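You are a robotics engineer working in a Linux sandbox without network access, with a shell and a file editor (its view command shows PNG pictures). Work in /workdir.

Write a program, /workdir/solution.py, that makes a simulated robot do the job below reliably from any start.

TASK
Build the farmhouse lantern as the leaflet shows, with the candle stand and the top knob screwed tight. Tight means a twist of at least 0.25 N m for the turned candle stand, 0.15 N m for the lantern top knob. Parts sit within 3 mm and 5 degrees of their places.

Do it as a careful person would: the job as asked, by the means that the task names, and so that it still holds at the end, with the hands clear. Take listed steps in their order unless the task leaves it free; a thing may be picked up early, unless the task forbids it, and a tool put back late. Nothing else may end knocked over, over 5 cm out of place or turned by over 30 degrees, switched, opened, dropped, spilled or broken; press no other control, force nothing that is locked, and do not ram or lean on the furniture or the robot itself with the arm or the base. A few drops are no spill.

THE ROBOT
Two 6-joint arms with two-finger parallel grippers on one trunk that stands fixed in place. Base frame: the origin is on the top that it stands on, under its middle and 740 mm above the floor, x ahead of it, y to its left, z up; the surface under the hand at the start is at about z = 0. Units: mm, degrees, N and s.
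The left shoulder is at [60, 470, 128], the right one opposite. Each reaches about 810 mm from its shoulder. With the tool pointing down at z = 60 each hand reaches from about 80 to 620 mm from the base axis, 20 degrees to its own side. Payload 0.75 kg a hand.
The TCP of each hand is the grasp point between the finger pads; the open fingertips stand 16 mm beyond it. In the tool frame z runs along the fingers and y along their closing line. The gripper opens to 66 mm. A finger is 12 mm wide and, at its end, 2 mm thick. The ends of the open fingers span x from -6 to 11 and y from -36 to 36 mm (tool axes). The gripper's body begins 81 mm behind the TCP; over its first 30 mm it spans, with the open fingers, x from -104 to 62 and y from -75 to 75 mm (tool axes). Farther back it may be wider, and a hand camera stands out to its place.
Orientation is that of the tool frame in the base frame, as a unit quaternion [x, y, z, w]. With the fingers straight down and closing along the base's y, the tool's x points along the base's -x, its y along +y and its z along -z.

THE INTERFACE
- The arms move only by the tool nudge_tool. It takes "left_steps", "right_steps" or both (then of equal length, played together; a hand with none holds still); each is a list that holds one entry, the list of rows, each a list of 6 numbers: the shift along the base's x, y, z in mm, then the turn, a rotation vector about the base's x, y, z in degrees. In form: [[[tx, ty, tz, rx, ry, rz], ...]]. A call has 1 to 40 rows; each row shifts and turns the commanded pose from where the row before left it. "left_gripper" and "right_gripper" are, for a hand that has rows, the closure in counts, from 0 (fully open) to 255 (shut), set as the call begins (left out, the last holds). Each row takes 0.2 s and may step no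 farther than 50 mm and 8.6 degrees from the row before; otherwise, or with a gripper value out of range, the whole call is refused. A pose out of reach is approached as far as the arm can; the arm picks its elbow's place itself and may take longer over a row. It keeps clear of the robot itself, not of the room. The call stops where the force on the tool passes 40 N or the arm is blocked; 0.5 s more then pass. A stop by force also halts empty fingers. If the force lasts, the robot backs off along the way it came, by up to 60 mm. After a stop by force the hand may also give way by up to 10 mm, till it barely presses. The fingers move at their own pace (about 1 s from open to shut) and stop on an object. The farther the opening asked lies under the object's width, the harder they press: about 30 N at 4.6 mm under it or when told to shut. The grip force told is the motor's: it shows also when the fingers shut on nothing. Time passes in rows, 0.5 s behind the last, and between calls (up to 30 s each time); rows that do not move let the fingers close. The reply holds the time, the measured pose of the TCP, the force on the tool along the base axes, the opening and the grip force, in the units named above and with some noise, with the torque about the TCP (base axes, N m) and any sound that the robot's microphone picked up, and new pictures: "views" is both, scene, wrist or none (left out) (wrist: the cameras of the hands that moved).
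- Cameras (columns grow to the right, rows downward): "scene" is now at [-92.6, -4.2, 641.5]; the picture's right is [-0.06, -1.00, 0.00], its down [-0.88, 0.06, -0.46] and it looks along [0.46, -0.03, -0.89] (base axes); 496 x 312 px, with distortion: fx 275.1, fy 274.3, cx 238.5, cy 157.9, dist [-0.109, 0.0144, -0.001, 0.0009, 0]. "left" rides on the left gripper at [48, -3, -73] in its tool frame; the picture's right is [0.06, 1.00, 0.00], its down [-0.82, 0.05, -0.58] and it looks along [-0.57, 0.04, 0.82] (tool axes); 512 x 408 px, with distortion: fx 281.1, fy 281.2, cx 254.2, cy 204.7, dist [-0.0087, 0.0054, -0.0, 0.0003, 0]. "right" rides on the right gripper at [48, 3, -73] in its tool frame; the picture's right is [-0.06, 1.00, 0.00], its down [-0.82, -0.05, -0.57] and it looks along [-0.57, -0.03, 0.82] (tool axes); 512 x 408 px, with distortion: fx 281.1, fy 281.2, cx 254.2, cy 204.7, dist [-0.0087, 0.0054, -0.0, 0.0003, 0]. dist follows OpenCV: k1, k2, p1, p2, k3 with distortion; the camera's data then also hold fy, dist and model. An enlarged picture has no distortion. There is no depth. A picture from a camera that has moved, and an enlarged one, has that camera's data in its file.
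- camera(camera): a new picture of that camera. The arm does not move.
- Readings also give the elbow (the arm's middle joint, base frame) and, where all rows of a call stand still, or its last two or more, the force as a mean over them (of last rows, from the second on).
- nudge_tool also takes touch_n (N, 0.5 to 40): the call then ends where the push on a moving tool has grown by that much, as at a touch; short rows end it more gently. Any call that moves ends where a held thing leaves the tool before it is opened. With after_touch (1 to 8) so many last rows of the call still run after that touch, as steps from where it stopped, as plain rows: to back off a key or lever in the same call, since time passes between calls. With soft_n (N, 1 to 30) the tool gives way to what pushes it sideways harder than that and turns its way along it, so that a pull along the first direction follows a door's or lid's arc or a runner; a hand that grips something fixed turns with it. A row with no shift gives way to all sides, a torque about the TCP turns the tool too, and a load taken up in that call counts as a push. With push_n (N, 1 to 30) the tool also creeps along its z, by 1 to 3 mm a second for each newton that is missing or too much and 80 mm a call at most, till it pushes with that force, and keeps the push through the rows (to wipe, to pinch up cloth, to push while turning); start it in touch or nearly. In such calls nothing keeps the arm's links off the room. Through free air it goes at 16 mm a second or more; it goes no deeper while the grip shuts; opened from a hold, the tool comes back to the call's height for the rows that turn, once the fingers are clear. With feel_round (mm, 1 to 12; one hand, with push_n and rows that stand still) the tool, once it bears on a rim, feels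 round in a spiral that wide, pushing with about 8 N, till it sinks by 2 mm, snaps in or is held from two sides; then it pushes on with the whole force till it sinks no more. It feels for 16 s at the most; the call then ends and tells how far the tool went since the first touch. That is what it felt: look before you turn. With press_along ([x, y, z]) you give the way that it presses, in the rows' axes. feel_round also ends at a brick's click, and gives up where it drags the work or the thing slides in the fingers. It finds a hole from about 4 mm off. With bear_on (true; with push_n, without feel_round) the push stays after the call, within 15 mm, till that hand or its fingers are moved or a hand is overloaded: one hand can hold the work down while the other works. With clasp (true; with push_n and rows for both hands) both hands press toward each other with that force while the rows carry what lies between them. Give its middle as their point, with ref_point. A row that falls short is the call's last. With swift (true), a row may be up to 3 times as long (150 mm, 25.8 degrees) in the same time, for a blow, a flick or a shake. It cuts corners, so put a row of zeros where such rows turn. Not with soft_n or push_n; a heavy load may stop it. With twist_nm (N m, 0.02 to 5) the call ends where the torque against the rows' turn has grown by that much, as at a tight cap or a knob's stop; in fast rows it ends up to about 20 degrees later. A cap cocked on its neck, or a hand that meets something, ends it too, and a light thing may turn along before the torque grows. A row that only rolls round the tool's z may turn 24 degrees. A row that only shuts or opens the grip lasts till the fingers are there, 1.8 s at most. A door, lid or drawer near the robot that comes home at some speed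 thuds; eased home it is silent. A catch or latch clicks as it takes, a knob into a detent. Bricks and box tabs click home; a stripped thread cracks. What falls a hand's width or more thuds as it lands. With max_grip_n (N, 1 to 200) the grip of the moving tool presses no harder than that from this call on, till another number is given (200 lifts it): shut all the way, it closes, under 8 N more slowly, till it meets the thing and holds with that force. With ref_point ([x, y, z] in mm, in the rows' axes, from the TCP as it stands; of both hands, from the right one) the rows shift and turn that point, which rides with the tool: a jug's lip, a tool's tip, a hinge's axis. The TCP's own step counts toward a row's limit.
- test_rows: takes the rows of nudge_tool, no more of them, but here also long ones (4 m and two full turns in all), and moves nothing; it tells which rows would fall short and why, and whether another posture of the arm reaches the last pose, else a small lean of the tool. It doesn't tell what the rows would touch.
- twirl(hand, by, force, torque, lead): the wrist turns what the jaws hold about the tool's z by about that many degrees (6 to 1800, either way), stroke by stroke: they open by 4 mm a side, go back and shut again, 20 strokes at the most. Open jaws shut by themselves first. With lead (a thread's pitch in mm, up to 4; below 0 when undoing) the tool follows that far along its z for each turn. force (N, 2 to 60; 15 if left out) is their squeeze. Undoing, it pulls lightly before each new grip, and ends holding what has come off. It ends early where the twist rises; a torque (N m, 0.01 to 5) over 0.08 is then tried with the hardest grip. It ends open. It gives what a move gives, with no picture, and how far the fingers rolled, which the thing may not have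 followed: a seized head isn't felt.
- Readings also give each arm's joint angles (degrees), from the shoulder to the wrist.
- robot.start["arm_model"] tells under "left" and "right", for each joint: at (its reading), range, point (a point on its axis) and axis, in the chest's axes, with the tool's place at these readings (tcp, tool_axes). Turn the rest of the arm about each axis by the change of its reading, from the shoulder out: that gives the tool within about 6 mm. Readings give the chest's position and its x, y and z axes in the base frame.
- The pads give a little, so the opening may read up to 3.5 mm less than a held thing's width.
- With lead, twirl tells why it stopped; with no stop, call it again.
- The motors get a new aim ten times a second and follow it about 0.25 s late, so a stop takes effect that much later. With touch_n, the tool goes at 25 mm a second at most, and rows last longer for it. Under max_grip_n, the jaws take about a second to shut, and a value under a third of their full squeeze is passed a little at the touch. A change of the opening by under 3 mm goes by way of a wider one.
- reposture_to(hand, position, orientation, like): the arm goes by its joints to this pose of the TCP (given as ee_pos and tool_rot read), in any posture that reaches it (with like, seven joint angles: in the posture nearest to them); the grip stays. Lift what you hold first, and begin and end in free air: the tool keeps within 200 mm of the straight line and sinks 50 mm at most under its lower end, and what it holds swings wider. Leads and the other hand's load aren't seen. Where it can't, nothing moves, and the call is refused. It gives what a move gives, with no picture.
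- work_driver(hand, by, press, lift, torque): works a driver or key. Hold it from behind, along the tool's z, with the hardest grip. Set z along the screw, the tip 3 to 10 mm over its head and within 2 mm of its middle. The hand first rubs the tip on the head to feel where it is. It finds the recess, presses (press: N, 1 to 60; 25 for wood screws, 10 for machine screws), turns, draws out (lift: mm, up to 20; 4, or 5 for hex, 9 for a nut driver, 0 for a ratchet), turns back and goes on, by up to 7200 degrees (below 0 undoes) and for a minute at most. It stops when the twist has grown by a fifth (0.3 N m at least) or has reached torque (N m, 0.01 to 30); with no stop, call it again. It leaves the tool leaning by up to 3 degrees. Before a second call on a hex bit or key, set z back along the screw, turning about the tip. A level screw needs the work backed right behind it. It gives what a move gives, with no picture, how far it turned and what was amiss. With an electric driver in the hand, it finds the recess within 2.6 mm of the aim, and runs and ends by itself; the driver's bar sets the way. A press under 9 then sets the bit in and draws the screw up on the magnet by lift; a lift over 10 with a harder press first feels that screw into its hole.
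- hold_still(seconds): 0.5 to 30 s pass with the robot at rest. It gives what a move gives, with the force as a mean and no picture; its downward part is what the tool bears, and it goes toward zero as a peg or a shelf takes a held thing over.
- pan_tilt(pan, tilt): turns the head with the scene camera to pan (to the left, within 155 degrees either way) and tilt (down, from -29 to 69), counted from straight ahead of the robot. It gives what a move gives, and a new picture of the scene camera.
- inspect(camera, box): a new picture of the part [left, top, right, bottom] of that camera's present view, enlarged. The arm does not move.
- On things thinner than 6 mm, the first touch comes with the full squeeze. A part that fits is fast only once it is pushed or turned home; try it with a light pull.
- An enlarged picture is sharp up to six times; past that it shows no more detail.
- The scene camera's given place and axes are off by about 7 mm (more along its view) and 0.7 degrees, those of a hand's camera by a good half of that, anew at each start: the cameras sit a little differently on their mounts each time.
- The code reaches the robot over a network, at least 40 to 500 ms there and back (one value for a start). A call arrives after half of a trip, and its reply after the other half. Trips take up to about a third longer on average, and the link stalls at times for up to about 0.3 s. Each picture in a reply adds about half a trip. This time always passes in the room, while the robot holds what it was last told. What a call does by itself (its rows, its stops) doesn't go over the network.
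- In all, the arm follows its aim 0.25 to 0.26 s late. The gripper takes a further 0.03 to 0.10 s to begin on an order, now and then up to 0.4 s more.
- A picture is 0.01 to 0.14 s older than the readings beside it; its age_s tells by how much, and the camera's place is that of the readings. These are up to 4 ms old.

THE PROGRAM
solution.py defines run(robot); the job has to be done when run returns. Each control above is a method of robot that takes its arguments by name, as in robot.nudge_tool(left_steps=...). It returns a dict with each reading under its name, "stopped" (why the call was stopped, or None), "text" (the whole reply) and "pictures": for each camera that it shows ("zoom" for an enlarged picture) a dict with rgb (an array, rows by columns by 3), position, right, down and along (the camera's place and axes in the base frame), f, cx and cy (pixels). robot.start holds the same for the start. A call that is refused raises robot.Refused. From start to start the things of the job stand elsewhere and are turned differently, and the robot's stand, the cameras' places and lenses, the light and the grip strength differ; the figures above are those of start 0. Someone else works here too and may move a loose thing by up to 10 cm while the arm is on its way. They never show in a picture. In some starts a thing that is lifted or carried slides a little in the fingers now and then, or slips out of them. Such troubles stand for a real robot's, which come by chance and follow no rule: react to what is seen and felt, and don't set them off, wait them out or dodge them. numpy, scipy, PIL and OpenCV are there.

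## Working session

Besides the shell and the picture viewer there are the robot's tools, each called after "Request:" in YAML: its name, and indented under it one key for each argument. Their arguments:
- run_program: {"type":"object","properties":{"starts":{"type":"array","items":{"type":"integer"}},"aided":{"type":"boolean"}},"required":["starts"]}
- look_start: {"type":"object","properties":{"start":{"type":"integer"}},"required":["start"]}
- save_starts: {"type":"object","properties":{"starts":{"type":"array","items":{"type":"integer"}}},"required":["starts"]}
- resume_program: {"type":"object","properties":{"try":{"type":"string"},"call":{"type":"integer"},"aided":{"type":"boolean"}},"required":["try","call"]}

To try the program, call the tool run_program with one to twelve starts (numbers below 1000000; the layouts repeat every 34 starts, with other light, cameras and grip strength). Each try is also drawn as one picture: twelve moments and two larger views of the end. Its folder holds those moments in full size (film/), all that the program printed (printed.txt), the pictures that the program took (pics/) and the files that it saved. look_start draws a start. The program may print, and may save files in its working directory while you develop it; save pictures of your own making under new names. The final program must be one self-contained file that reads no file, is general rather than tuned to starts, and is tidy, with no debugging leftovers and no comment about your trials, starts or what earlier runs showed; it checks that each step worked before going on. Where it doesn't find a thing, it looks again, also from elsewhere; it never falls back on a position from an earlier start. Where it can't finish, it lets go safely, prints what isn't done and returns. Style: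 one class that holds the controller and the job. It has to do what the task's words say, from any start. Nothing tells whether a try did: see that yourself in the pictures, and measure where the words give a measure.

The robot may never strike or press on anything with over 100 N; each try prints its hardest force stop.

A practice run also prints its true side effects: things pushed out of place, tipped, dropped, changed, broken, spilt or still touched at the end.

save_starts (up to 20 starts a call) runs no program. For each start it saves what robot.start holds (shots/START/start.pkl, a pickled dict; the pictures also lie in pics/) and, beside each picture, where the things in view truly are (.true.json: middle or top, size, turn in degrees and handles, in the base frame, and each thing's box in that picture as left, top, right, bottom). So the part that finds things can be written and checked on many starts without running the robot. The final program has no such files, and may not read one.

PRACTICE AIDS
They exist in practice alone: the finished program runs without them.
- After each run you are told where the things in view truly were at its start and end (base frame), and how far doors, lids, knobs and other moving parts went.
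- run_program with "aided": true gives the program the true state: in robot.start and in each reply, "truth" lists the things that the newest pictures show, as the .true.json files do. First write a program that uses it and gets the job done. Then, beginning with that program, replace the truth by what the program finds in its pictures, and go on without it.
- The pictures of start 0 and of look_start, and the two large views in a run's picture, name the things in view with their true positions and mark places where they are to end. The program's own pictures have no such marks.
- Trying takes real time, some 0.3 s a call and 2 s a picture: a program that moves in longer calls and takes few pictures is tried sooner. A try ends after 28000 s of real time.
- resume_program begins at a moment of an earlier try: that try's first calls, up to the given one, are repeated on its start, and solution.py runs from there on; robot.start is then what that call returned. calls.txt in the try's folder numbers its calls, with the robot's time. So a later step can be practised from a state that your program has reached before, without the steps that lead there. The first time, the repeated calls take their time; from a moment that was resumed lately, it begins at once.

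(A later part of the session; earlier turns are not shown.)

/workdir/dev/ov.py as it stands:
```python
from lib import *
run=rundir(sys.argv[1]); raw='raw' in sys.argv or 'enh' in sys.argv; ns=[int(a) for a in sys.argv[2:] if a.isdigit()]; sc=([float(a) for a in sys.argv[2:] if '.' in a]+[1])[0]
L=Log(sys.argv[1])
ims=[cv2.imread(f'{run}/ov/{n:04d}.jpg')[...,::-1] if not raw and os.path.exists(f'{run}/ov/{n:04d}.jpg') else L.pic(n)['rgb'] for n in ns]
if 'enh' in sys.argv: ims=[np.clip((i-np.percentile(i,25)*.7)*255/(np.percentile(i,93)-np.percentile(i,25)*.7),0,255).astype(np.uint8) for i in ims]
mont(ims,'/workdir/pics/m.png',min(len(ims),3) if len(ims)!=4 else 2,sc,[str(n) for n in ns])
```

```bash
cd /workdir; cat runs/016_start9/trace.txt | grep -v "sight_load\|travel" | cut -c1-250
```

```text
  80   168s look_at_floor -> 0.24 [1 calls 0.1s] [255.7  14.3] 13.6 s:flo 0.84/264
  80   168s best_carry stand (stand) -> (0.02,right,[-0.1  0.  57.6],stand) [0 calls 0.5s] 
  82   174s sight_part right stand 20 () -> . [1 calls 0.3s] moved [ 2.2  1.2 -0.   0.2  0.3  0. ] r:sta 0.92/359 like 0.49
  84   178s settle right [ 190.6 -304.7   84.2] 2.50 ->  [2 calls 0.0s] [0.1 0.4 1.1 0.4 0.1 0.1]
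  85   178s sight_part right stand 4 (.) -> . [1 calls 0.4s] moved [-0.  -0.1  0.3 -0.1 -0.  -0. ] r:sta 0.94/358 like 0.44
  86   181s settle right [ 198.7 -305.    61.8] 1.50 ->  [1 calls 0.0s] [-0.6  0.8 -0.3 -0.1  0.1  0.1]
  87   183s grip right 0 ->  [1 calls 0.0s] (56.6, 32.5)
  89   185s pick right stand [-0.1  0.  57.6] ->  [9 calls 1.3s] 
  93   190s observe right stand (3,0.70,3,2,5,2) ->  [3 calls 0.7s] bias [-1.7 -0.5 -0.4  0.3 -0.6  0.1] body [ 0.  -0.  -0.  -0.2  0.1  0.1]
             r:flo 0.95/20 r:dis 0.73/79 r:sta 0.94/350 r:flo 0.84/96 r:dis 0.77/87 r:sta 0.87/350 s:flo 0.68/124 s:dis 0.90/105 s:sta 0.98/56
             rel [ 0.1 -3.8 75.4] true [ 1. -3. 75.] tilt 0.5/1 yaw -120.0
  97   198s settle right [254.8  14.8 105.2] 2.00 [18.6  0.5 54.1] ->  [4 calls 0.0s] [-0.8  0.6 -1.7 -0.1  0.1  0.1]
 100   198s observe right stand (3,0.70,3,2,5,2) ->  [3 calls 1.2s] bias [-1.6 -0.1 -0.2  0.3 -0.6 -0.3] body [-0.  -0.   0.   0.1 -0.  -0. ]
             r:flo 0.85/20 r:dis 0.72/82 r:sta 0.95/350 r:flo 0.85/94 r:dis 0.77/86 r:sta 0.87/350 s:flo 0.73/127 s:dis 0.84/140 s:sta 0.94/53
             rel [-0.7  0.5 73.5] true [ 0.  2. 73.] tilt 0.2/1 yaw -121.0
 102   202s settle right [254.8  15.2 103.2] 1.00 [18.6  0.4 54.1] ->  [2 calls 0.0s] [-0.7  0.1 -0.1 -0.1  0.1 -0. ]
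 104   205s lower right stand 2.50 0.06 -> 6.54 [2 calls 1.1s] xy [-0.9 -0.5] F [-0.8 -2.4  1.1] rel [-0.9 -0.8 66. ] true [ 0.  0. 65.] tilt 0.4/0 yaw -121.0
 106   208s lower right stand 2.50 0.15 -> 6.31 [2 calls 0.4s] xy [0.1 0.4] F [-0.6 -0.4 -1.4] rel [-0.1  0.3 65.8] true [ 0.  0. 65.] tilt 0.5/0 yaw -120.0
 107   210s grip right 66 ->  [1 calls 0.0s] (66.2, 0.0)
 111   212s observe right stand (1,1,2,2,2,2) ->  [3 calls 0.2s] bias [-2.7 -0.2 -0.4  0.2 -0.6 -0.6] body [-1.  -0.4  0.5  0.3 -0.3  0. ]
             r:flo 0.92/62 r:dis 0.83/110 r:sta 0.94/358 r:flo 0.83/144 r:dis 0.78/110 r:sta 0.88/358 s:flo 0.71/134 s:dis 0.84/109 s:sta 0.87/107
             rel [-1.  -0.7 65.5] true [ 0.  0. 65.] tilt 0.4/0 yaw -120.0
 111   212s check right stand stand -> [-1.  -0.4  6. ] [3 calls 0.2s] 
 111   212s put right stand ->  [22 calls 3.9s] 
 111   212s ==== CHECKPOINT stand on real 41s
 111   212s best_stroke stand -> (left,[ 0. -0. 57.],330) [0 calls 0.3s] 
 114   225s sight_part left stand 5 () -> . [1 calls 0.3s] moved [ 1.1  0.1 -0.5 -0.3  0.4  0. ] l:sta 0.92/348 like 0.49
 117   230s settle left [256.2  16.1  95. ] 1.50 ->  [3 calls 0.0s] [ 0.7  1.  -1.3  0.3 -0.   0. ]
 118   232s grip left 0 ->  [1 calls 0.0s] (56.4, 32.1)
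 119   235s    !! nudge_tool stopped in row 10 (left hand): the torque grew by the amount asked; the commanded pose is now the measured one stopped in row 10 (left hand): the torque grew by the amount asked; the commanded pose is now the measured one
 119   235s swing left [256.7  15.6  38.3] -315 11.00 -> stopped in row 10 (left hand): [1 calls 0.1s] [ -65.2   30.7   70.9   -2.9   78.  -126.9] [257.3  16.9  93.7] F [0.8 0.9 1.3] T [-15. -10.  -1.]
 120   239s swing left [256.7  16.3  37.7] -15 11.00 ->  [1 calls 0.0s] [ -65.3   30.4   71.5   -2.6   77.3 -112.6] [257.6  16.8  93.3] F [ 0.1 -2.7 11.8] T [ 4. -2.  3.]
 121   240s grip left 66 ->  [1 calls 0.0s] (66.1, 0.1)
 123   242s look_at_floor -> 0.75 [1 calls 0.1s] [256.4  15.7] 13.5 s:flo 0.94/318
 123   242s stroke stand -> 0.68 [12 calls 0.8s] [264.0, 13.0, 65.0] y-174.0 t0 floor [264.0, 13.0, 22.0] y-166.0 t0
 123   242s best_stroke stand -> (left,[ 0. -0. 57.],330) [0 calls 0.4s] 
 125   246s sight_part left stand 5 () -> . [1 calls 0.3s] moved [-0.4  0.7 -0.1  0.1  0.2 -0. ] l:sta 0.91/351 like 0.49
 129   253s settle left [256.   15.9  94.9] 1.50 ->  [4 calls 0.0s] [ 0.3 -0.1 -0.1 -0.1  0.1  0.1]
 130   256s grip left 0 ->  [1 calls 0.0s] (56.8, 31.4)
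 131   259s    !! nudge_tool stopped in row 12 (left hand): the torque grew by the amount asked; the commanded pose is now the measured one stopped in row 12 (left hand): the torque grew by the amount asked; the commanded pose is now the measured one
 131   259s swing left [255.7  16.6  38.3] -315 11.00 -> stopped in row 12 (left hand): [1 calls 0.1s] [ -65.1   31.1   70.2   -3.7   78.8 -105. ] [256.1  15.4  94.1] F [ 0.5 -0.1 -0.7] T [-14.  -3.  -4.]
 132   263s swing left [255.8  16.3  37.5] -15 11.00 ->  [1 calls 0.0s] [-65.3  31.2  70.1  -3.2  78.8 -90.7] [256.   15.3  93.3] F [ 2.8 -5.6 14.7] T [  9. -13.  -1.]
 133   264s grip left 66 ->  [1 calls 0.0s] (65.9, 0.0)
 135   266s look_at_floor -> 0.08 [1 calls 0.1s] [256.4  15.7] 13.5 s:flo 0.93/336
 135   266s stroke stand -> 0.01 [12 calls 0.9s] [264.0, 13.0, 65.0] y110.0 t0 floor [264.0, 13.0, 22.0] y-166.0 t0
 135   266s best_stroke stand -> (left,[ 0. -0. 57.],330) [0 calls 0.3s] 
 137   271s sight_part left stand 5 () -> . [1 calls 0.3s] moved [-0.1  0.5 -0.4  0.1  0.1 -0. ] l:sta 0.94/348 like 0.49
 138   273s settle left [255.9  16.4  94.5] 1.50 ->  [1 calls 0.0s] [ 0.8 -1.   1.2 -0.2 -0.1  0.4]
 139   275s grip left 0 ->  [1 calls 0.0s] (56.0, 31.9)
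 140   280s    !! nudge_tool stopped in row 14 (left hand): the torque grew by the amount asked; the commanded pose is now the measured one stopped in row 14 (left hand): the torque grew by the amount asked; the commanded pose is now the measured one
 140   280s swing left [256.4  16.1  37.4] -315 11.00 -> stopped in row 14 (left hand): [1 calls 0.0s] [-64.9  31.3  69.6  -4.2  79.5 -97.6] [256.4  15.8  95. ] F [ 1.7 -2.7  4.2] T [ 4. 10. -6.]
 141   285s swing left [255.5  16.9  36.7] -15 11.00 ->  [1 calls 0.0s] [-65.2  31.8  69.   -3.5  80.3 -83.5] [256.5  15.7  94.3] F [ 0.7 -3.  12.9] T [-6. -2.  3.]
 142   286s grip left 66 ->  [1 calls 0.0s] (66.0, 0.1)
 144   288s look_at_floor -> 0.04 [1 calls 0.1s] [256.5  15.7] 13.5 s:flo 0.94/339
 144   288s stroke stand -> 0.02 [9 calls 0.8s] [264.0, 13.0, 64.0] y28.0 t0 floor [264.0, 13.0, 22.0] y-166.0 t0
 144   288s best_stroke stand -> (left,[ 0. -0. 57.],330) [0 calls 0.3s] 
 146   293s sight_part left stand 5 () -> . [1 calls 0.2s] moved [-0.  -0.4 -0.3 -0.  -0.  -0. ] l:sta 0.91/351 like 0.48
 149   298s settle left [256.   16.   94.2] 1.50 ->  [3 calls 0.0s] [ 0.9  0.4  0.1  0.1 -0.  -0.3]
 150   300s grip left 0 ->  [1 calls 0.0s] (56.5, 32.6)
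 151   307s    !! nudge_tool stopped in row 19 (left hand): the torque grew by the amount asked; the commanded pose is now the measured one stopped in row 19 (left hand): the torque grew by the amount asked; the commanded pose is now the measured one
 151   307s swing left [256.1  16.8  36.8] -315 11.00 -> stopped in row 19 (left hand): [1 calls 0.0s] [-64.8  32.   68.8  -4.3  81.7 -54.1] [254.6  19.3  93.5] F [-0.5  0.   1.3] T [-29.  15.  -5.]
 152   312s swing left [252.6  21.6  36.1] -15 11.00 ->  [1 calls 0.0s] [-65.3  32.2  68.6  -3.3  82.  -40.3] [254.5  19.   93.2] F [ 0.4 -0.1 11.1] T [-16.  -5.   0.]
 153   313s grip left 66 ->  [1 calls 0.0s] (66.1, 0.1)
 155   314s look_at_floor -> 4.26 [1 calls 0.1s] [254.4  19.4] 13.2 s:flo 0.92/326
 155   314s stroke stand -> 0.27 [11 calls 0.7s] [262.0, 16.0, 64.0] y-93.0 t0 floor [262.0, 16.0, 22.0] y-167.0 t0
 155   314s best_stroke stand -> (left,[ 0. -0. 57.],330) [0 calls 0.3s] 
 157   321s sight_part left stand 5 () -> . [1 calls 0.2s] moved [ 0.1 -0.1 -0.2 -0.1 -0.   0. ] l:sta 0.92/349 like 0.48
 158   323s settle left [254.   19.7  94. ] 1.50 ->  [1 calls 0.0s] [-0.4 -0.8  0.9 -0.2 -0.   0.4]
 159   325s grip left 0 ->  [1 calls 0.0s] (55.9, 31.8)
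 160   330s    !! nudge_tool stopped in row 11 (left hand): the torque grew by the amount asked; the commanded pose is now the measured one stopped in row 11 (left hand): the torque grew by the amount asked; the commanded pose is now the measured one
 160   330s swing left [253.4  19.1  36.9] -315 11.00 -> stopped in row 11 (left hand): [1 calls 0.0s] [ -65.    30.4   71.4   -4.    78.5 -109.4] [254.2  19.3  94. ] F [ 0.2 -0.3  0.1] T [-26. -14.  -4.]
 161   334s swing left [253.2  20.2  36. ] -15 11.00 ->  [1 calls 0.0s] [-65.4  30.6  71.2  -3.1  78.8 -95.4] [254.   19.3  93.2] F [ 1.1 -2.2 12.4] T [-19. -27.  -3.]
 162   336s grip left 66 ->  [1 calls 0.0s] (65.9, 0.1)
 164   338s look_at_floor -> 0.13 [1 calls 0.1s] [254.3  19.4] 13.3 s:flo 0.94/337
 164   338s stroke stand -> 0.03 [9 calls 0.7s] [262.0, 16.0, 64.0] y-164.0 t0 floor [262.0, 16.0, 22.0] y-167.0 t0
 164   338s best_stroke stand -> (left,[ 0. -0. 57.],330) [0 calls 0.3s] 
 166   342s sight_part left stand 5 () -> . [1 calls 0.3s] moved [-0.1  0.1 -0.3 -0.   0.  -0. ] l:sta 0.93/349 like 0.49
 169   347s settle left [253.8  19.8  93.7] 1.50 ->  [3 calls 0.0s] [-0.6  0.7  0.5  0.1  0.2 -0.1]
 170   349s grip left 0 ->  [1 calls 0.0s] (56.5, 31.6)
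 171   353s    !! nudge_tool stopped in row 11 (left hand): the torque grew by the amount asked; the commanded pose is now the measured one stopped in row 11 (left hand): the torque grew by the amount asked; the commanded pose is now the measured one
 171   353s swing left [253.2  19.6  36.5] -315 11.00 -> stopped in row 11 (left hand): [1 calls 0.1s] [ -65.    30.4   71.6   -3.9   78.3 -108.2] [254.7  19.8  92.6] F [ 0.5 -0.2  0.6] T [-37. -11.  -1.]
 172   357s swing left [253.1  20.   35.2] -15 11.00 ->  [1 calls 0.0s] [-65.3  30.7  71.2  -3.   78.6 -94. ] [254.9  19.3  92.2] F [ 0.5 -2.2 13.4] T [-54. -54.   5.]
 173   358s grip left 66 ->  [1 calls 0.0s] (65.7, 0.0)
 175   360s look_at_floor -> 0.08 [1 calls 0.1s] [254.3  19.4] 13.3 s:flo 0.93/338
 175   360s stroke stand -> 0.01 [11 calls 0.7s] [262.0, 16.0, 63.0] y127.0 t0 floor [262.0, 16.0, 22.0] y-167.0 t0
 175   360s best_stroke stand -> (left,[ 0. -0. 57.],330) [0 calls 0.3s] 
 177   365s sight_part left stand 5 () -> . [1 calls 0.3s] moved [-0.  -0.2 -0.2 -0.  -0.  -0. ] l:sta 0.92/349 like 0.49
 181   372s settle left [253.9  19.6  93.5] 1.50 ->  [4 calls 0.0s] [ 0.8  0.4  2.2 -0.1 -0.2  0.1]
 182   374s grip left 0 ->  [1 calls 0.0s] (57.0, 31.8)
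 184   388s swing left [254.   20.8  35.7] -315 11.00 ->  [2 calls 0.1s] [-66.   30.3  72.   -1.3  78.4 147.7] [253.3  21.5  91.7] F [-0.2 -0.9 12.4] T [24.  2.  4.]
 185   389s grip left 66 ->  [1 calls 0.0s] (66.2, 0.0)
 187   391s look_at_floor -> 3.61 [1 calls 0.1s] [252.5  22.5] 11.8 s:flo 0.91/293
 187   391s stroke stand -> 1.46 [12 calls 0.8s] [260.0, 19.0, 62.0] y175.0 t0 floor [260.0, 19.0, 22.0] y-168.0 t0
 187   391s best_stroke stand -> (left,[ 0. -0. 57.],330) [0 calls 0.4s] 
 190   404s sight_part left stand 5 () -> . [1 calls 0.3s] moved [ 0.1  0.2 -1.2  0.   0.1 -0.1] l:sta 0.93/348 like 0.48
 192   408s settle left [252.1  22.9  92.4] 1.50 ->  [2 calls 0.0s] [ 0.   0.   0.2 -0.2 -0.1  0.1]
 193   410s grip left 0 ->  [1 calls 0.0s] (56.3, 31.6)
 194   414s    !! nudge_tool stopped in row 10 (left hand): the torque grew by the amount asked; the commanded pose is now the measured one stopped in row 10 (left hand): the torque grew by the amount asked; the commanded pose is now the measured one
 194   414s swing left [252.   22.3  35.3] -315 11.00 -> stopped in row 10 (left hand): [1 calls 0.1s] [ -65.3   29.6   73.1   -3.3   77.5 -113.9] [252.9  23.1  91.4] F [-0.8  1.  -0.7] T [-36. -22.  -7.]
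 195   419s swing left [251.9  23.5  34.2] -15 11.00 ->  [1 calls 0.0s] [-65.5  29.6  73.2  -2.6  77.4 -99.8] [252.9  23.   91.1] F [ 0.1 -1.  11.9] T [-34. -50.   3.]
 196   420s grip left 66 ->  [1 calls 0.0s] (65.9, 0.0)
 198   422s look_at_floor -> 0.04 [1 calls 0.1s] [252.4  22.6] 11.8 s:flo 0.93/329
 198   422s stroke stand -> 0.03 [11 calls 1.0s] [260.0, 19.0, 62.0] y110.0 t0 floor [260.0, 19.0, 22.0] y-168.0 t0
 198   422s best_stroke stand -> (left,[ 0. -0. 57.],330) [0 calls 0.3s] 
 200   426s sight_part left stand 5 () -> . [1 calls 0.4s] moved [ 0.1  0.2 -0.1  0.  -0.1 -0. ] l:sta 0.92/348 like 0.49
 202   430s settle left [252.1  23.1  92.3] 1.50 ->  [2 calls 0.0s] [ 0.5  0.1  0.8 -0.2 -0.1  0. ]
 203   432s grip left 0 ->  [1 calls 0.0s] (56.2, 31.7)
 204   438s    !! nudge_tool stopped in row 19 (left hand): the torque grew by the amount asked; the commanded pose is now the measured one stopped in row 19 (left hand): the torque grew by the amount asked; the commanded pose is now the measured one
 204   438s swing left [252.2  22.8  34.8] -315 11.00 -> stopped in row 19 (left hand): [1 calls 0.1s] [-65.1  30.5  71.7  -3.7  79.1 -63.8] [253.3  22.4  91.4] F [ 1.8 -1.1  0.1] T [-22.  12.  -5.]
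 205   443s swing left [251.6  23.9  33.6] -15 11.00 ->  [1 calls 0.0s] [-65.4  30.5  71.7  -3.   79.1 -49.7] [253.3  22.2  91.1] F [ 1.7 -5.5 14.2] T [26. 15.  2.]
 206   444s grip left 66 ->  [1 calls 0.0s] (66.4, 0.1)
 208   446s look_at_floor -> 0.04 [1 calls 0.1s] [252.5  22.6] 11.8 s:flo 0.93/323
 208   446s stroke stand -> 0.01 [10 calls 0.9s] [260.0, 19.0, 62.0] y-5.0 t0 floor [260.0, 19.0, 22.0] y-168.0 t0
 208   446s best_stroke stand -> (left,[ 0. -0. 57.],330) [0 calls 0.4s] 
 210   452s sight_part left stand 5 () -> . [1 calls 0.4s] moved [-0.1 -0.1 -0.7  0.   0.  -0. ] l:sta 0.91/349 like 0.49
 212   456s settle left [252.1  22.9  91.6] 1.50 ->  [2 calls 0.0s] [ 0.4  0.8  0.1  0.3 -0.1  0.1]
 213   458s grip left 0 ->  [1 calls 0.0s] (56.1, 32.1)
 214   463s    !! nudge_tool stopped in row 15 (left hand): the torque grew by the amount asked; the commanded pose is now the measured one stopped in row 15 (left hand): the torque grew by the amount asked; the commanded pose is now the measured one
 214   463s swing left [252.3  22.3  34.3] -315 11.00 -> stopped in row 15 (left hand): [1 calls 0.1s] [-65.   30.   72.6  -3.7  78.2 -83.6] [253.8  23.7  90.7] F [ 1.1 -1.3  1.6] T [-25.  -6.  -5.]
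 215   467s swing left [251.3  24.4  33.4] -15 11.00 ->  [1 calls 0.0s] [-65.3  30.3  72.3  -3.   78.5 -69.6] [254.   23.1  90.5] F [-0.3  0.3 11.5] T [-64.  -9.   7.]
 216   469s grip left 66 ->  [1 calls 0.0s] (66.1, 0.0)
 218   470s look_at_floor -> 0.42 [1 calls 0.1s] [252.7  22.9] 11.6 s:flo 0.91/331
 218   470s stroke stand -> 0.22 [10 calls 1.1s] [260.0, 20.0, 61.0] y-100.0 t0 floor [260.0, 20.0, 22.0] y-168.0 t0
 218   470s best_stroke stand -> (left,[ 0. -0. 57.],330) [0 calls 0.3s] 
 220   476s sight_part left stand 5 () -> . [1 calls 0.3s] moved [-0.  -0.2 -0.2 -0.1  0.   0. ] l:sta 0.91/349 like 0.49
 221   478s settle left [252.3  23.2  91.4] 1.50 ->  [1 calls 0.0s] [ 0.9 -0.7  0.7 -0.2 -0.1 -0.1]
 222   480s grip left 0 ->  [1 calls 0.0s] (56.5, 31.1)
 223   486s    !! nudge_tool stopped in row 16 (left hand): the torque grew by the amount asked; the commanded pose is now the measured one stopped in row 16 (left hand): the torque grew by the amount asked; the commanded pose is now the measured one
< truncated lines 130-194 >
...4] ->  [9 calls 0.7s] 
 300   651s observe right votive (3,0.70,3,2,5,2) ->  [3 calls 0.6s] bias [-0.3 -0.8 -1.  -0.  -0.7 -0.1] body [ 0.2 -0.   0.  -0.1 -0.9  0. ]
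             r:flo 0.95/59 r:sta 0.82/94 r:vot 0.97/146 r:flo 0.87/95 r:dis 0.11/28 r:sta 0.84/189 r:vot 0.95/146 s:flo 0.69/108 s:dis 0.72/65 s:sta 0.69/97
             rel [  3.9  -1.2 130.1] true [  4.  -1. 131.] tilt 3.2/3 yaw 171.0
 301   654s settle right [273.2  42.1 133.2] 2.00 [18.5  0.  37.5] ->  [1 calls 0.0s] [-1.5  0.4 -1.   0.  -0.3 -0.1]
 304   654s observe right votive (3,0.70,3,2,5,2) ->  [3 calls 0.6s] bias [-0.4 -1.3 -1.1  0.1 -0.6 -0.4] body [ 0.   0.  -0.   0.1  0.1 -0. ]
             r:flo 0.95/66 r:dis 0.12/17 r:sta 0.89/138 r:vot 0.97/146 r:flo 0.74/101 r:dis 0.10/50 r:sta 0.90/209 r:vot 0.95/146 s:flo 0.79/126 s:dis 0.74/78 s:sta 0.80/83
             rel [ -1.3   0.5 118.9] true [ -1.   1. 120.] tilt 0.2/1 yaw 171.0
 305   656s settle right [273.   41.5 131.2] 1.00 [18.6  0.  37.4] ->  [1 calls 0.0s] [-0.2  0.4  0.5  0.2  0.2 -0.2]
 307   659s lower right votive 6 0.06 -> 6.94 [2 calls 0.4s] xy [ 0.7 -1. ] F [1.6 3.2 0.5] rel [  0.4  -1.2 107.9] true [  0.  -1. 108.] tilt 0.3/1 yaw 171.0
 309   661s lower right votive -3.00 0.15 -> 0.52 [2 calls 0.3s] xy [0.1 0.4] F [-0.3 -1.7 -1.4] rel [  0.2   0.4 101.5] true [  1.   1. 102.] tilt 0.1/1 yaw 171.0
 310   663s grip right 44 ->  [1 calls 0.0s] (44.4, 0.0)
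 314   665s observe right votive (1,1,2,2,2,2) ->  [3 calls 0.4s] bias [-1.2 -1.4 -1.1 -0.  -0.6 -0.4] body [ 0.7  0.7 -0.4  0.2 -0.6 -0. ]
             r:flo 0.95/55 r:dis 0.20/46 r:sta 0.96/202 r:vot 0.94/168 r:flo 0.85/114 r:dis 0.14/70 r:sta 0.93/231 r:vot 0.86/168 s:flo 0.70/141 s:dis 0.73/82 s:sta 0.77/66
             rel [  0.6   0.6 100.6] true [  0.   1. 101.] tilt 0.6/0 yaw 171.0
 314   665s check right votive votive -> [ 0.8  0.8 -0.4] [3 calls 0.4s] 
 314   665s put right votive ->  [18 calls 3.0s] 
 314   665s ==== CHECKPOINT votive real 448s
 315   665s look_at_floor -> 1.05 [1 calls 0.1s] [274.5  43.1] -8.5 s:flo 0.84/341
 315   665s best_carry chimney (chimney) -> (0.02,right,[-1.9 -0.5 56.4],chimney) [0 calls 0.4s] 
 317   669s sight_part right chimney 20 () -> . [1 calls 0.3s] moved [ 0.8  0.8  0.6  0.1  0.2 -0. ] r:chi 0.97/337 like 0.35
 318   672s settle right [ 257.8 -154.9   77.8] 2.50 ->  [1 calls 0.0s] [ 0.1 -1.4 -1.2 -0.1  0.2 -0.1]
 319   672s sight_part right chimney 4 (.) -> . [1 calls 0.3s] moved [-0.   0.   0.2  0.   0.  -0. ] r:chi 0.94/344 like 0.32
 320   674s settle right [ 269.4 -152.    57.2] 1.50 ->  [1 calls 0.0s] [-0.3 -0.   0.4 -0.  -0.1  0.1]
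 321   676s grip right 0 ->  [1 calls 0.0s] (48.1, 32.2)
 323   678s pick right chimney [-1.9 -0.5 56.4] ->  [8 calls 0.9s] 
 327   682s observe right chimney (3,0.70,3,2,5,2) ->  [3 calls 0.8s] bias [ 0.  -0.2 -0.5  0.1 -0.4 -0.1] body [ 0.  -0.   0.1  0.   0.   0.1]
             r:flo 0.89/122 r:sta 0.89/46 r:vot 0.93/143 r:chi 0.95/344 r:flo 0.84/122 r:sta 0.85/46 r:vot 0.90/143 r:chi 0.89/344 s:flo 0.96/85 s:dis 0.18/45 s:sta 0.85/162 s:vot 0.88/145 s:chi 0.78/109
             rel [  1.5   1.1 164.5] true [  2.   2. 164.] tilt 0.5/1 yaw 119.0
 328   686s settle right [273.8  41.6 148.9] 2.00 [26.5  0.  50.6] ->  [1 calls 0.0s] [-0.7  0.6  0.6  0.1 -0.1 -0.2]
 331   686s observe right chimney (3,0.70,3,2,5,2) ->  [3 calls 0.9s] bias [-0.5  0.  -1.   0.2 -0.5 -0.1] body [ 0.   0.  -0.1 -0.   0.  -0.1]
             r:flo 0.89/92 r:dis 0.25/32 r:sta 0.90/167 r:vot 0.92/180 r:chi 0.94/300 r:flo 0.92/106 r:dis 0.16/32 r:sta 0.83/167 r:vot 0.83/180 r:chi 0.85/300 s:flo 0.80/107 s:dis 0.32/112 s:sta 0.77/211 s:vot 0.45/20 s:chi 0.80/75
             rel [ -0.5   0.3 122.9] true [  0.   1. 123.] tilt 0.2/0 yaw 119.0
 333   690s settle right [273.2  42.2 146.8] 1.00 [26.5  0.  50.5] ->  [2 calls 0.0s] [ 0.2 -0.5  0.3 -0.1  0.1  0.3]
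 335   693s lower right chimney 0 0.06 -> 1.53 [2 calls 0.3s] xy [ 0.1 -0.7] F [-1.2 -1.7 -1.8] rel [  0.4  -0.6 111.3] true [  1.   0. 111.] tilt 0.2/0 yaw 119.0
 337   695s lower right chimney -3.00 0.15 -> 1.46 [2 calls 0.4s] xy [ 0.7 -0.2] F [-1.2 -2.4  1.8] rel [  0.6  -0.  111.3] true [  1.   0. 111.] tilt 0.5/0 yaw 119.0
 338   697s grip right 59 ->  [1 calls 0.0s] (59.0, 0.1)
 342   699s observe right chimney (1,1,2,2,2,2) ->  [3 calls 0.3s] bias [-0.9 -0.1 -1.2  0.2 -0.5 -0. ] body [-0.6  0.1  1.4  0.6  1.1  0.1]
             r:flo 0.95/86 r:dis 0.24/45 r:sta 0.93/202 r:vot 0.90/177 r:chi 0.73/282 r:flo 0.90/114 r:dis 0.18/45 r:sta 0.86/200 r:vot 0.87/177 r:chi 0.65/282 s:flo 0.87/121 s:dis 0.43/128 s:sta 0.76/196 s:vot 0.29/17 s:chi 0.54/70
             rel [ -0.2  -0.1 111.2] true [  1.   0. 111.] tilt 1.2/0 yaw 119.0
 342   699s check right chimney chimney -> [-0.5  0.7  1.4] [3 calls 0.3s] 
 342   699s put right chimney ->  [19 calls 2.9s] 
 342   699s ==== CHECKPOINT chimney real 484s
 343   699s look_at_floor -> 0.95 [1 calls 0.1s] [274.5  43.2] -8.6 s:flo 0.85/345
 343   699s best_carry rib (rib,rib,rib,rib) -> (3.37,left,[-19.1  -9.2 104.9],rib) [0 calls 0.2s] 
 346   710s sight_part left rib 20 () -> . [1 calls 0.2s] moved [-3.4 -0.6  1.7  0.5 -0.1  0.1] l:rib 0.97/120 like 0.55
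 347   712s settle left [326.9 220.2  46.6] 2.50 ->  [1 calls 0.0s] [ 0.8 -0.1  1.2  0.  -0.2 -0.1]
 348   712s sight_part left rib 4 (.) -> . [1 calls 0.2s] moved [ 0.4 -0.1 -0.1 -0.3  0.1 -0.1] l:rib 0.97/131 like 0.56
 349   714s settle left [323.4 218.9  22.8] 1.50 ->  [1 calls 0.0s] [ 0.5 -0.4  0.6 -0.  -0.1  0.1]
 350   716s grip left 0 ->  [1 calls 0.0s] (11.9, 31.9)
 352   718s pick left rib [-19.1  -9.2 104.9] ->  [9 calls 0.7s] 
 356   728s observe left rib (3,0.70,3,2,5,2) ->  [3 calls 0.6s] bias [ 0.3 -1.  -1.1 -0.4  0.4  0.4] body [-1.9 -0.4  0.1  1.5  0.3  0.2]
             l:sta 0.90/62 l:vot 0.89/45 l:chi 0.56/36 l:rib 0.88/119 l:sta 0.97/62 l:vot 1.00/29 l:chi 0.56/36 s:flo 0.84/342 s:dis 0.70/121 s:sta 0.79/150 s:vot 0.83/90 s:chi 0.52/182 s:rib 0.82/211
             rel [-43.1   3.6 140.6] true [-44.   4. 140.] tilt 1.7/2 yaw 170.0
 357   730s settle left [221.4  61.5 136.9] 2.00 [100.3  18.6  25.1] ->  [1 calls 0.0s] [-0.3 -0.4  0.3 -0.2  0.  -0.1]
 360   730s observe left rib (3,0.70,3,2,5,2) ->  [3 calls 0.7s] bias [ 0.6 -0.3 -1.  -0.4  0.8  0.6] body [-0.3  0.1 -1.  -1.3  0.9 -0.4]
             l:sta 0.97/71 l:vot 0.90/29 l:chi 0.20/25 l:rib 0.91/113 l:sta 0.97/71 l:vot 0.96/26 l:chi 0.32/25 s:flo 0.88/343 s:dis 0.69/111 s:sta 0.79/160 s:vot 0.78/107 s:chi 0.45/192 s:rib 0.33/208
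             rel [-45.3   7.9 134.9] true [-46.   7. 134.] tilt 1.2/1 yaw 172.0
 364   738s settle left [221.3  60.9 134.3] 1.00 [100.4  18.3  22. ] ->  [4 calls 0.0s] [ 0.2 -0.1  0.7 -0.1 -0.  -0. ]
 366   741s lower left rib 12 0.06 -> 22.84 [2 calls 0.4s] xy [0.  1.5] F [-0.8  1.7  6.1] rel [-42.1   5.4 130.8] true [-44.   5. 128.] tilt 2.1/2 yaw 171.0
 368   745s settle left [220.7  61.5 134.3] 2.00 [98.9 16.3 20.6] ->  [1 calls 0.0s] [ 0.2  0.2 -1.6  0.2  0.4 -0.1]
 371   745s observe left rib (3,0.70,3,2,5,2) ->  [3 calls 0.7s] bias [ 0.5  0.6 -0.9 -0.6  0.6  0.4] body [-0.2  0.1 -0.2 -0.2  0.   0.1]
             l:sta 0.95/73 l:vot 0.90/20 l:chi 0.24/17 l:rib 0.90/123 l:sta 0.99/74 l:vot 1.00/18 l:chi 0.18/17 l:rib 1.00/16 s:flo 0.86/340 s:dis 0.71/108 s:sta 0.78/160 s:vot 0.81/108 s:chi 0.47/192 s:rib 0.43/210
             rel [-45.3   7.8 132.6] true [-47.   7. 130.] tilt 0.1/2 yaw 172.0
 373   749s settle left [220.7  61.5 132.1] 1.00 [98.7 16.6 20.3] ->  [2 calls 0.0s] [ 0.5  0.2  0.5  0.  -0.2  0.2]
 375   752s lower left rib 12 0.06 -> 22.99 [2 calls 0.4s] xy [-0.9  2.8] F [ 0.8 -0.2  6.4] rel [-43.1   6.  131.6] true [-45.   5. 129.] tilt 1.7/2 yaw 172.0
 377   755s settle left [220.6  61.9 133.6] 2.00 [98.4 15.9 19.7] ->  [1 calls 0.0s] [-0.2  0.8  0.5 -0.1  0.2  0.1]
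 380   755s observe left rib (3,0.70,3,2,5,2) ->  [3 calls 0.7s] bias [ 0.7  0.5 -1.1 -0.6  0.8  0.4] body [ 1.   0.1 -0.5 -0.5 -0.   0.2]
             l:sta 0.99/69 l:vot 0.88/24 l:chi 0.18/17 l:rib 0.91/122 l:sta 1.00/70 l:vot 1.00/21 l:chi 0.24/17 l:rib 1.00/16 s:flo 0.86/339 s:dis 0.62/108 s:sta 0.82/160 s:vot 0.77/111 s:chi 0.48/186 s:rib 0.42/209
             rel [-45.6   8.1 133.4] true [-47.   7. 131.] tilt 0.2/2 yaw 172.0
 383   761s settle left [221.   62.4 132.6] 1.00 [99.4 16.3 19.1] ->  [3 calls 0.0s] [-0.5 -0.  -0.6  0.  -0.2 -0.3]
 385   764s lower left rib 12 0.06 -> 23.17 [2 calls 0.3s] xy [-2.   1.5] F [-0.6  2.3  6. ] rel [-42.    6.8 131.8] true [-43.   6. 129.] tilt 1.4/2 yaw 173.0
 387   768s settle left [220.7  62.1 133.6] 2.00 [98.5 15.9 19. ] ->  [1 calls 0.0s] [-0.5  0.5  0.2 -0.  -0.1 -0.1]
 390   768s observe left rib (3,0.70,3,2,5,2) ->  [3 calls 0.7s] bias [ 0.7  0.5 -0.9 -0.2  0.8  0.4] body [ 2.1  0.2 -0.6 -1.4 -0.3  0.2]
             l:sta 0.96/70 l:vot 0.87/23 l:chi 0.18/17 l:rib 0.92/111 l:sta 0.99/70 l:vot 1.00/21 l:chi 0.24/17 l:rib 1.00/16 s:flo 0.89/337 s:dis 0.71/107 s:sta 0.82/161 s:vot 0.76/110 s:chi 0.54/188 s:rib 0.44/207
             rel [-46.4   8.1 132.4] true [-48.   7. 131.] tilt 0.6/2 yaw 172.0
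 393   774s settle left [220.6  60.8 133.5] 1.00 [100.4  16.7  18.5] ->  [3 calls 0.0s] [-0.3 -0.1  0.8 -0.   0.1 -0.2]
 395   777s lower left rib 12 0.06 -> 22.62 [2 calls 0.3s] xy [0.  5.1] F [-0.2  0.   5.9] rel [-43.6   3.7 131. ] true [-44.   4. 129.] tilt 2.1/2 yaw 171.0
 397   781s settle left [221.   62.6 134.1] 2.00 [99.1 15.8 18.9] ->  [1 calls 0.0s] [ 1.9  0.4 -0.4  0.1 -0.  -0.1]
 400   781s observe left rib (3,0.70,3,2,5,2) ->  [3 calls 0.6s] bias [ 0.8  0.8 -0.6 -0.3  0.8  0.5] body [ 0.8  0.1 -0.8 -0.6  0.2  0.2]
             l:sta 0.99/74 l:vot 0.96/26 l:chi 0.22/18 l:rib 0.89/122 l:sta 0.99/75 l:vot 1.00/26 l:chi 0.33/18 l:rib 1.00/24 s:flo 0.86/340 s:dis 0.66/109 s:sta 0.79/160 s:vot 0.80/113 s:chi 0.43/183 s:rib 0.43/209
             rel [-43.5   8.6 133.3] true [-45.   7. 131.] tilt 0.4/2 yaw 172.0
 401   783s settle left [222.1  61.6 132.8] 1.00 [99.9 16.3 17.5] ->  [1 calls 0.0s] [ 0.2  0.7 -0.7 -0.1  0.3  0.2]
 403   786s lower left rib 12 0.06 -> 21.52 [2 calls 0.3s] xy [-1.1 -0.1] F [-1.4  4.2  5.8] rel [-42.2   5.  129.9] true [-43.   5. 127.] tilt 1.5/0 yaw 172.0
 405   790s settle left [220.9  62.5 133.9] 2.00 [99.7 15.5 14.5] ->  [1 calls 0.0s] [ 1.4 -1.1  0.9  0.1 -0.1  0. ]
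 408   790s observe left rib (3,0.70,3,2,5,2) ->  [3 calls 0.7s] bias [ 0.7  0.8 -0.8 -0.4  0.9  0.5] body [ 0.4  0.1 -0.7 -0.9  0.7  0.2]
             l:sta 0.97/67 l:vot 1.00/24 l:chi 0.28/18 l:rib 0.89/119 l:sta 1.00/69 l:vot 1.00/24 l:chi 0.22/18 l:rib 1.00/23 s:flo 0.87/337 s:dis 0.64/110 s:sta 0.81/161 s:vot 0.82/97 s:chi 0.53/194 s:rib 0.42/210
             rel [-43.9   6.5 134.4] true [-45.   5. 133.] tilt 1.0/1 yaw 172.0
 412   797s settle left [220.2  62.7 132.2] 1.00 [100.1  16.   12.3] ->  [4 calls 0.0s] [ 1.2  0.7 -0.4  0.2  0.1  0.2]
 414   800s lower left rib 12 0.06 -> 13.34 [2 calls 0.4s] xy [ 0.9 -1.3] F [-0.1 -1.7 -1.2] rel [-46.7   6.2 122.4] true [-47.   6. 121.] tilt 0.9/1 yaw 171.0
 416   803s lower left rib -3.00 0.15 -> -0.56 [2 calls 0.4s] xy [ 0.7 -1. ] F [-0.7  1.   0.8] rel [-45.3   7.5 108.3] true [-46.   7. 106.] tilt 0.5/1 yaw 172.0
 417   804s grip left 22.40 ->  [1 calls 0.0s] (22.8, 0.0)
 421   806s observe left rib (1,1,2,2,2,2) ->  [3 calls 0.4s] bias [ 0.   0.6 -1.1 -0.3  0.4  0.9] body [ 0.3 -0.3 -2.9  0.1  0.6 -0.2]
             l:dis 0.78/36 l:sta 0.91/107 l:rib 0.59/143 l:dis 0.83/36 l:sta 0.89/107 l:rib 0.61/143 s:flo 0.91/350 s:dis 0.57/161 s:sta 0.80/210 s:vot 0.84/89 s:chi 0.50/225 s:rib 0.85/200
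             rel [-44.3   6.2 105.9] true [-44.   6. 106.] tilt 0.6/1 yaw 172.0
 421   806s check left rib rib -> [-0.2  0.3 -2.9] [3 calls 0.4s] 
 421   806s put left rib ->  [69 calls 8.7s] 
 421   806s ==== CHECKPOINT rib real 582s
 421   806s [320.0, 366.0, 13.0] y-90.0 t90 [328.0, 319.0, 13.0] y-90.0 t90 [320.0, 272.0, 13.0] y-90.0 t90 [238.0, 46.0, 106.0] y172.0 t1
 422   806s look_at_floor -> 2.00 [1 calls 0.1s] [274.6  42.8] -8.5 s:flo 0.81/350
 422   806s best_carry rib (rib,rib,rib) -> (8.42,left,[-7.5 -8.2 70.5],rib) [0 calls 0.3s] 
 424   815s sight_part left rib 20 () -> . [1 calls 0.2s] moved [-2.3 -0.5 -0.3  0.2 -0.3 -0. ] l:rib 0.86/177 like 0.56
 425   817s settle left [297.6 303.9  42.3] 2.50 ->  [1 calls 0.0s] [-0.9  2.2 -0.1 -0.   0.1  0.2]
 426   817s sight_part left rib 4 (.) -> . [1 calls 0.2s] moved [ 1.1  0.4  1.   0.1 -0.8  0.2] l:rib 0.98/127 like 0.57
 427   820s settle left [290.8 302.2  20.2] 1.50 ->  [1 calls 0.0s] [-0.9  0.8  0.6  0.2  0.1  0.3]
 428   822s grip left 0 ->  [1 calls 0.0s] (12.5, 32.3)
 430   823s pick left rib [-7.5 -8.2 70.5] ->  [8 calls 1.0s] 
 435   835s observe left rib (3,0.70,3,2,5,2) ->  [3 calls 0.9s] bias [-0.2  0.1 -1.2 -0.4 -0.3 -0.3] body [ 4.8 -0.3  1.7  2.3  2.5  0.5]
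             l:flo 0.86/57 l:dis 0.71/72 l:sta 0.67/61 l:rib 0.97/105 l:flo 0.88/57 l:dis 0.71/72 l:sta 0.69/61 l:rib 0.97/105 s:flo 0.95/140 s:dis 0.36/50 s:sta 0.79/42 s:chi 0.23/52 s:rib 0.83/41 s:rib 0.83/92
             rel [ -2.4 -46.5 129. ] true [ -4. -47. 129.] tilt 1.4/2 yaw -99.0
 436   838s settle left [255.5 -20.6 107.6] 2.00 [67.   8.4 31.5] ->  [1 calls 0.0s] [ 1.  -0.2  0.4  0.   0.1  0. ]
 439   838s observe left rib (3,0.70,3,2,5,2) ->  [3 calls 1.0s] bias [-1.5  0.1 -0.7 -0.5 -0.4 -0.2] body [ 0.7  0.1  0.4 -0.5  0.4 -0. ]
             l:flo 0.86/58 l:dis 0.61/62 l:sta 0.78/111 l:rib 0.94/109 l:flo 0.86/58 l:dis 0.60/62 l:sta 0.75/111 l:rib 0.94/109 s:flo 0.92/127 s:dis 0.26/57 s:sta 0.83/47 s:chi 0.33/88 s:rib 0.82/55 s:rib 0.83/90
             rel [ -6.4 -45.8 134.1] true [ -7. -46. 135.] tilt 0.5/1 yaw -96.0
 440   841s settle left [255.1 -20.3 106.3] 1.00 [67.9  8.7 31.4] ->  [1 calls 0.0s] [-0.8  0.   1.  -0.  -0.2 -0.1]
 442   844s lower left rib 12 0.06 -> 15.97 [2 calls 0.4s] xy [-0.4 -2.3] F [-1.1  1.5  3.1] rel [ -7.7 -46.1 125.3] true [ -7. -47. 126.] tilt 1.0/1 yaw -97.0
 444   847s lower left rib -3.00 0.15 -> 0.57 [2 calls 0.4s] xy [-0.6 -1.3] F [-1.3  3.   2.1] rel [ -7.2 -45.  109.6] true [ -7. -46. 109.] tilt 0.3/0 yaw -97.0
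 445   848s grip left 22.40 ->  [1 calls 0.0s] (22.7, 0.0)
 449   850s observe left rib (1,1,2,2,2,2) ->  [3 calls 0.7s] bias [-1.9 -0.4 -1.2 -0.  -0.3 -0.3] body [-1.3 -0.3 -2.6 -0.6  0.2 -0. ]
             l:flo 0.77/78 l:dis 0.57/126 l:sta 0.78/109 l:chi 0.78/23 l:rib 0.67/21 l:rib 0.83/176 l:flo 0.73/78 l:dis 0.57/126 l:sta 0.76/109 l:chi 0.65/23 l:rib 0.68/31 l:rib 0.78/176 s:flo 0.90/209 s:dis 0.27/71 s:sta 0.81/121 s:vot 0.79/82 s:chi
             rel [ -7.7 -44.6 106.1] true [ -6. -44. 106.] tilt 0.7/1 yaw -98.0
 449   850s check left rib rib -> [ 0.4 -1.4 -2.6] [3 calls 0.8s] 
 449   850s put left rib ->  [19 calls 5.6s] 
 449   850s ==== CHECKPOINT rib2 real 621s
 449   850s [320.0, 366.0, 13.0] y-90.0 t90 [276.0, -4.0, 106.0] y-98.0 t1 [320.0, 272.0, 13.0] y-90.0 t90 [238.0, 46.0, 106.0] y172.0 t1
 449   850s END real 621s cpu 48s
```

```bash
cd /workdir && grep "swing\|stroke stand ->.*floor\|CHECK" runs/016_start9/trace.txt | sed -n '31,52p' | cut -c1-200 | sed 's/stopped in row/STOP/; s/(left hand)://; s/\[1 calls 0..s\]//'; python3 dev/ov.py 016_9 358 359 360 433 434 435
```

```text
 223   486s swing left [252.8  23.4  34.4] -315 11.00 -> STOP 16   [-65.1  29.8  72.9  -4.1  78.  -78.8] [251.6  23.2  90.6] F [-1.6  2.8  0.2] T [-19.  -8.  -2.]
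 224   490s swing left [251.2  24.5  32.8] -15 11.00 ->   [-65.4  30.   72.8  -3.3  78.2 -65. ] [251.6  23.2  90. ] F [-1.6  2.1 10.9] T [-62. -12.   6.]
 227   493s stroke stand -> 0.05 [9 calls 0.8s] [260.0, 20.0, 61.0] y161.0 t0 floor [260.0, 20.0, 22.0] y-168.0 t0
 234   509s swing left [252.3  23.2  34.4] -315 11.00 -> STOP 9    [ -65.2   29.5   73.8   -3.2   76.9 -125.8] [253.   24.   89.8] F [-0.5 -0.8  0.2] T [-31. -16.  
 235   513s swing left [252.2  24.3  33.9] -15 11.00 ->   [ -65.5   29.2   74.2   -2.6   76.3 -111.4] [253.1  24.   89.4] F [-1.1  0.8  8.6] T [-47. -46.   4.]
 238   516s stroke stand -> 0.11 [11 calls 0.7s] [260.0, 20.0, 61.0] y106.0 t0 floor [260.0, 20.0, 22.0] y-168.0 t0
 245   531s swing left [251.3  23.7  33.7] -315 11.00 -> STOP 9    [ -65.3   29.6   73.6   -3.4   77.1 -121.1] [252.   23.4  89.9] F [-0.7  0.9  0.5] T [-32. -21.  
 246   536s swing left [251.5  24.5  32.3] -15 11.00 ->   [ -65.5   29.4   73.9   -2.8   76.8 -106.9] [252.   23.6  89.5] F [-1.4  2.5  8. ] T [-70. -54.   2.]
 249   539s stroke stand -> 0.09 [11 calls 0.8s] [260.0, 20.0, 61.0] y49.0 t0 floor [260.0, 20.0, 22.0] y-168.0 t0
 255   553s swing left [251.4  23.4  33.8] -315 11.00 -> STOP 12   [ -65.2   29.6   73.4   -3.4   77.4 -111. ] [252.6  24.2  89.8] F [-1.1  0.2 -1.4] T [-38. -12.  
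 256   557s swing left [251.2  24.6  33. ] -15 11.00 ->   [-65.5  29.7  73.4  -2.6  77.5 -97. ] [252.6  24.   89.5] F [-1.1 -1.2 11.8] T [-45. -45.  -3.]
 259   560s stroke stand -> 0.04 [10 calls 0.9s] [260.0, 21.0, 60.0] y-20.0 t0 floor [260.0, 21.0, 22.0] y-168.0 t0
 266   584s swing left [251.5  24.   32.8] -315 11.00 -> STOP 39   [-64.3  29.3  74.   -0.6  77.6  84.1] [265.8  33.4  89.4] F [ 0.   2.5 -0.5] T [ -8.   5. -23.]
 267   588s swing left [266.7  35.6  31.4] -15 11.00 ->   [-63.9  28.7  75.3  -0.2  75.8  95.2] [270.6  35.2  88.7] F [1.  0.9 6.9] T [-55. -41.  19.]
 272   592s stroke stand -> 0.23 [13 calls 2.7s] [272.0, 30.0, 60.0] y111.0 t0 floor [272.0, 30.0, 22.0] y101.0 t0
 280   615s swing left [263.2  33.3  32.6] -315 11.00 -> STOP 6    [ -63.    28.2   76.    -2.9   75.8 -144.8] [267.8  38.   88.9] F [-1.3  0.4  0.1] T [-11. -25.  
 281   620s swing left [267.5  38.9  31. ] -15 11.00 ->   [ -62.3   28.1   76.3   -2.3   75.9 -132.7] [274.3  43.2  88.4] F [-3.   6.7 10. ] T [-52. -85.  41.]
 286   623s stroke stand -> 20.07 [14 calls 2.6s] [282.0, 40.0, 60.0] y87.0 t0 floor [282.0, 40.0, 22.0] y82.0 t0
 286   623s ==== CHECKPOINT screwed real 414s
 314   665s ==== CHECKPOINT votive real 448s
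 342   699s ==== CHECKPOINT chimney real 484s
 421   806s ==== CHECKPOINT rib real 582s
```

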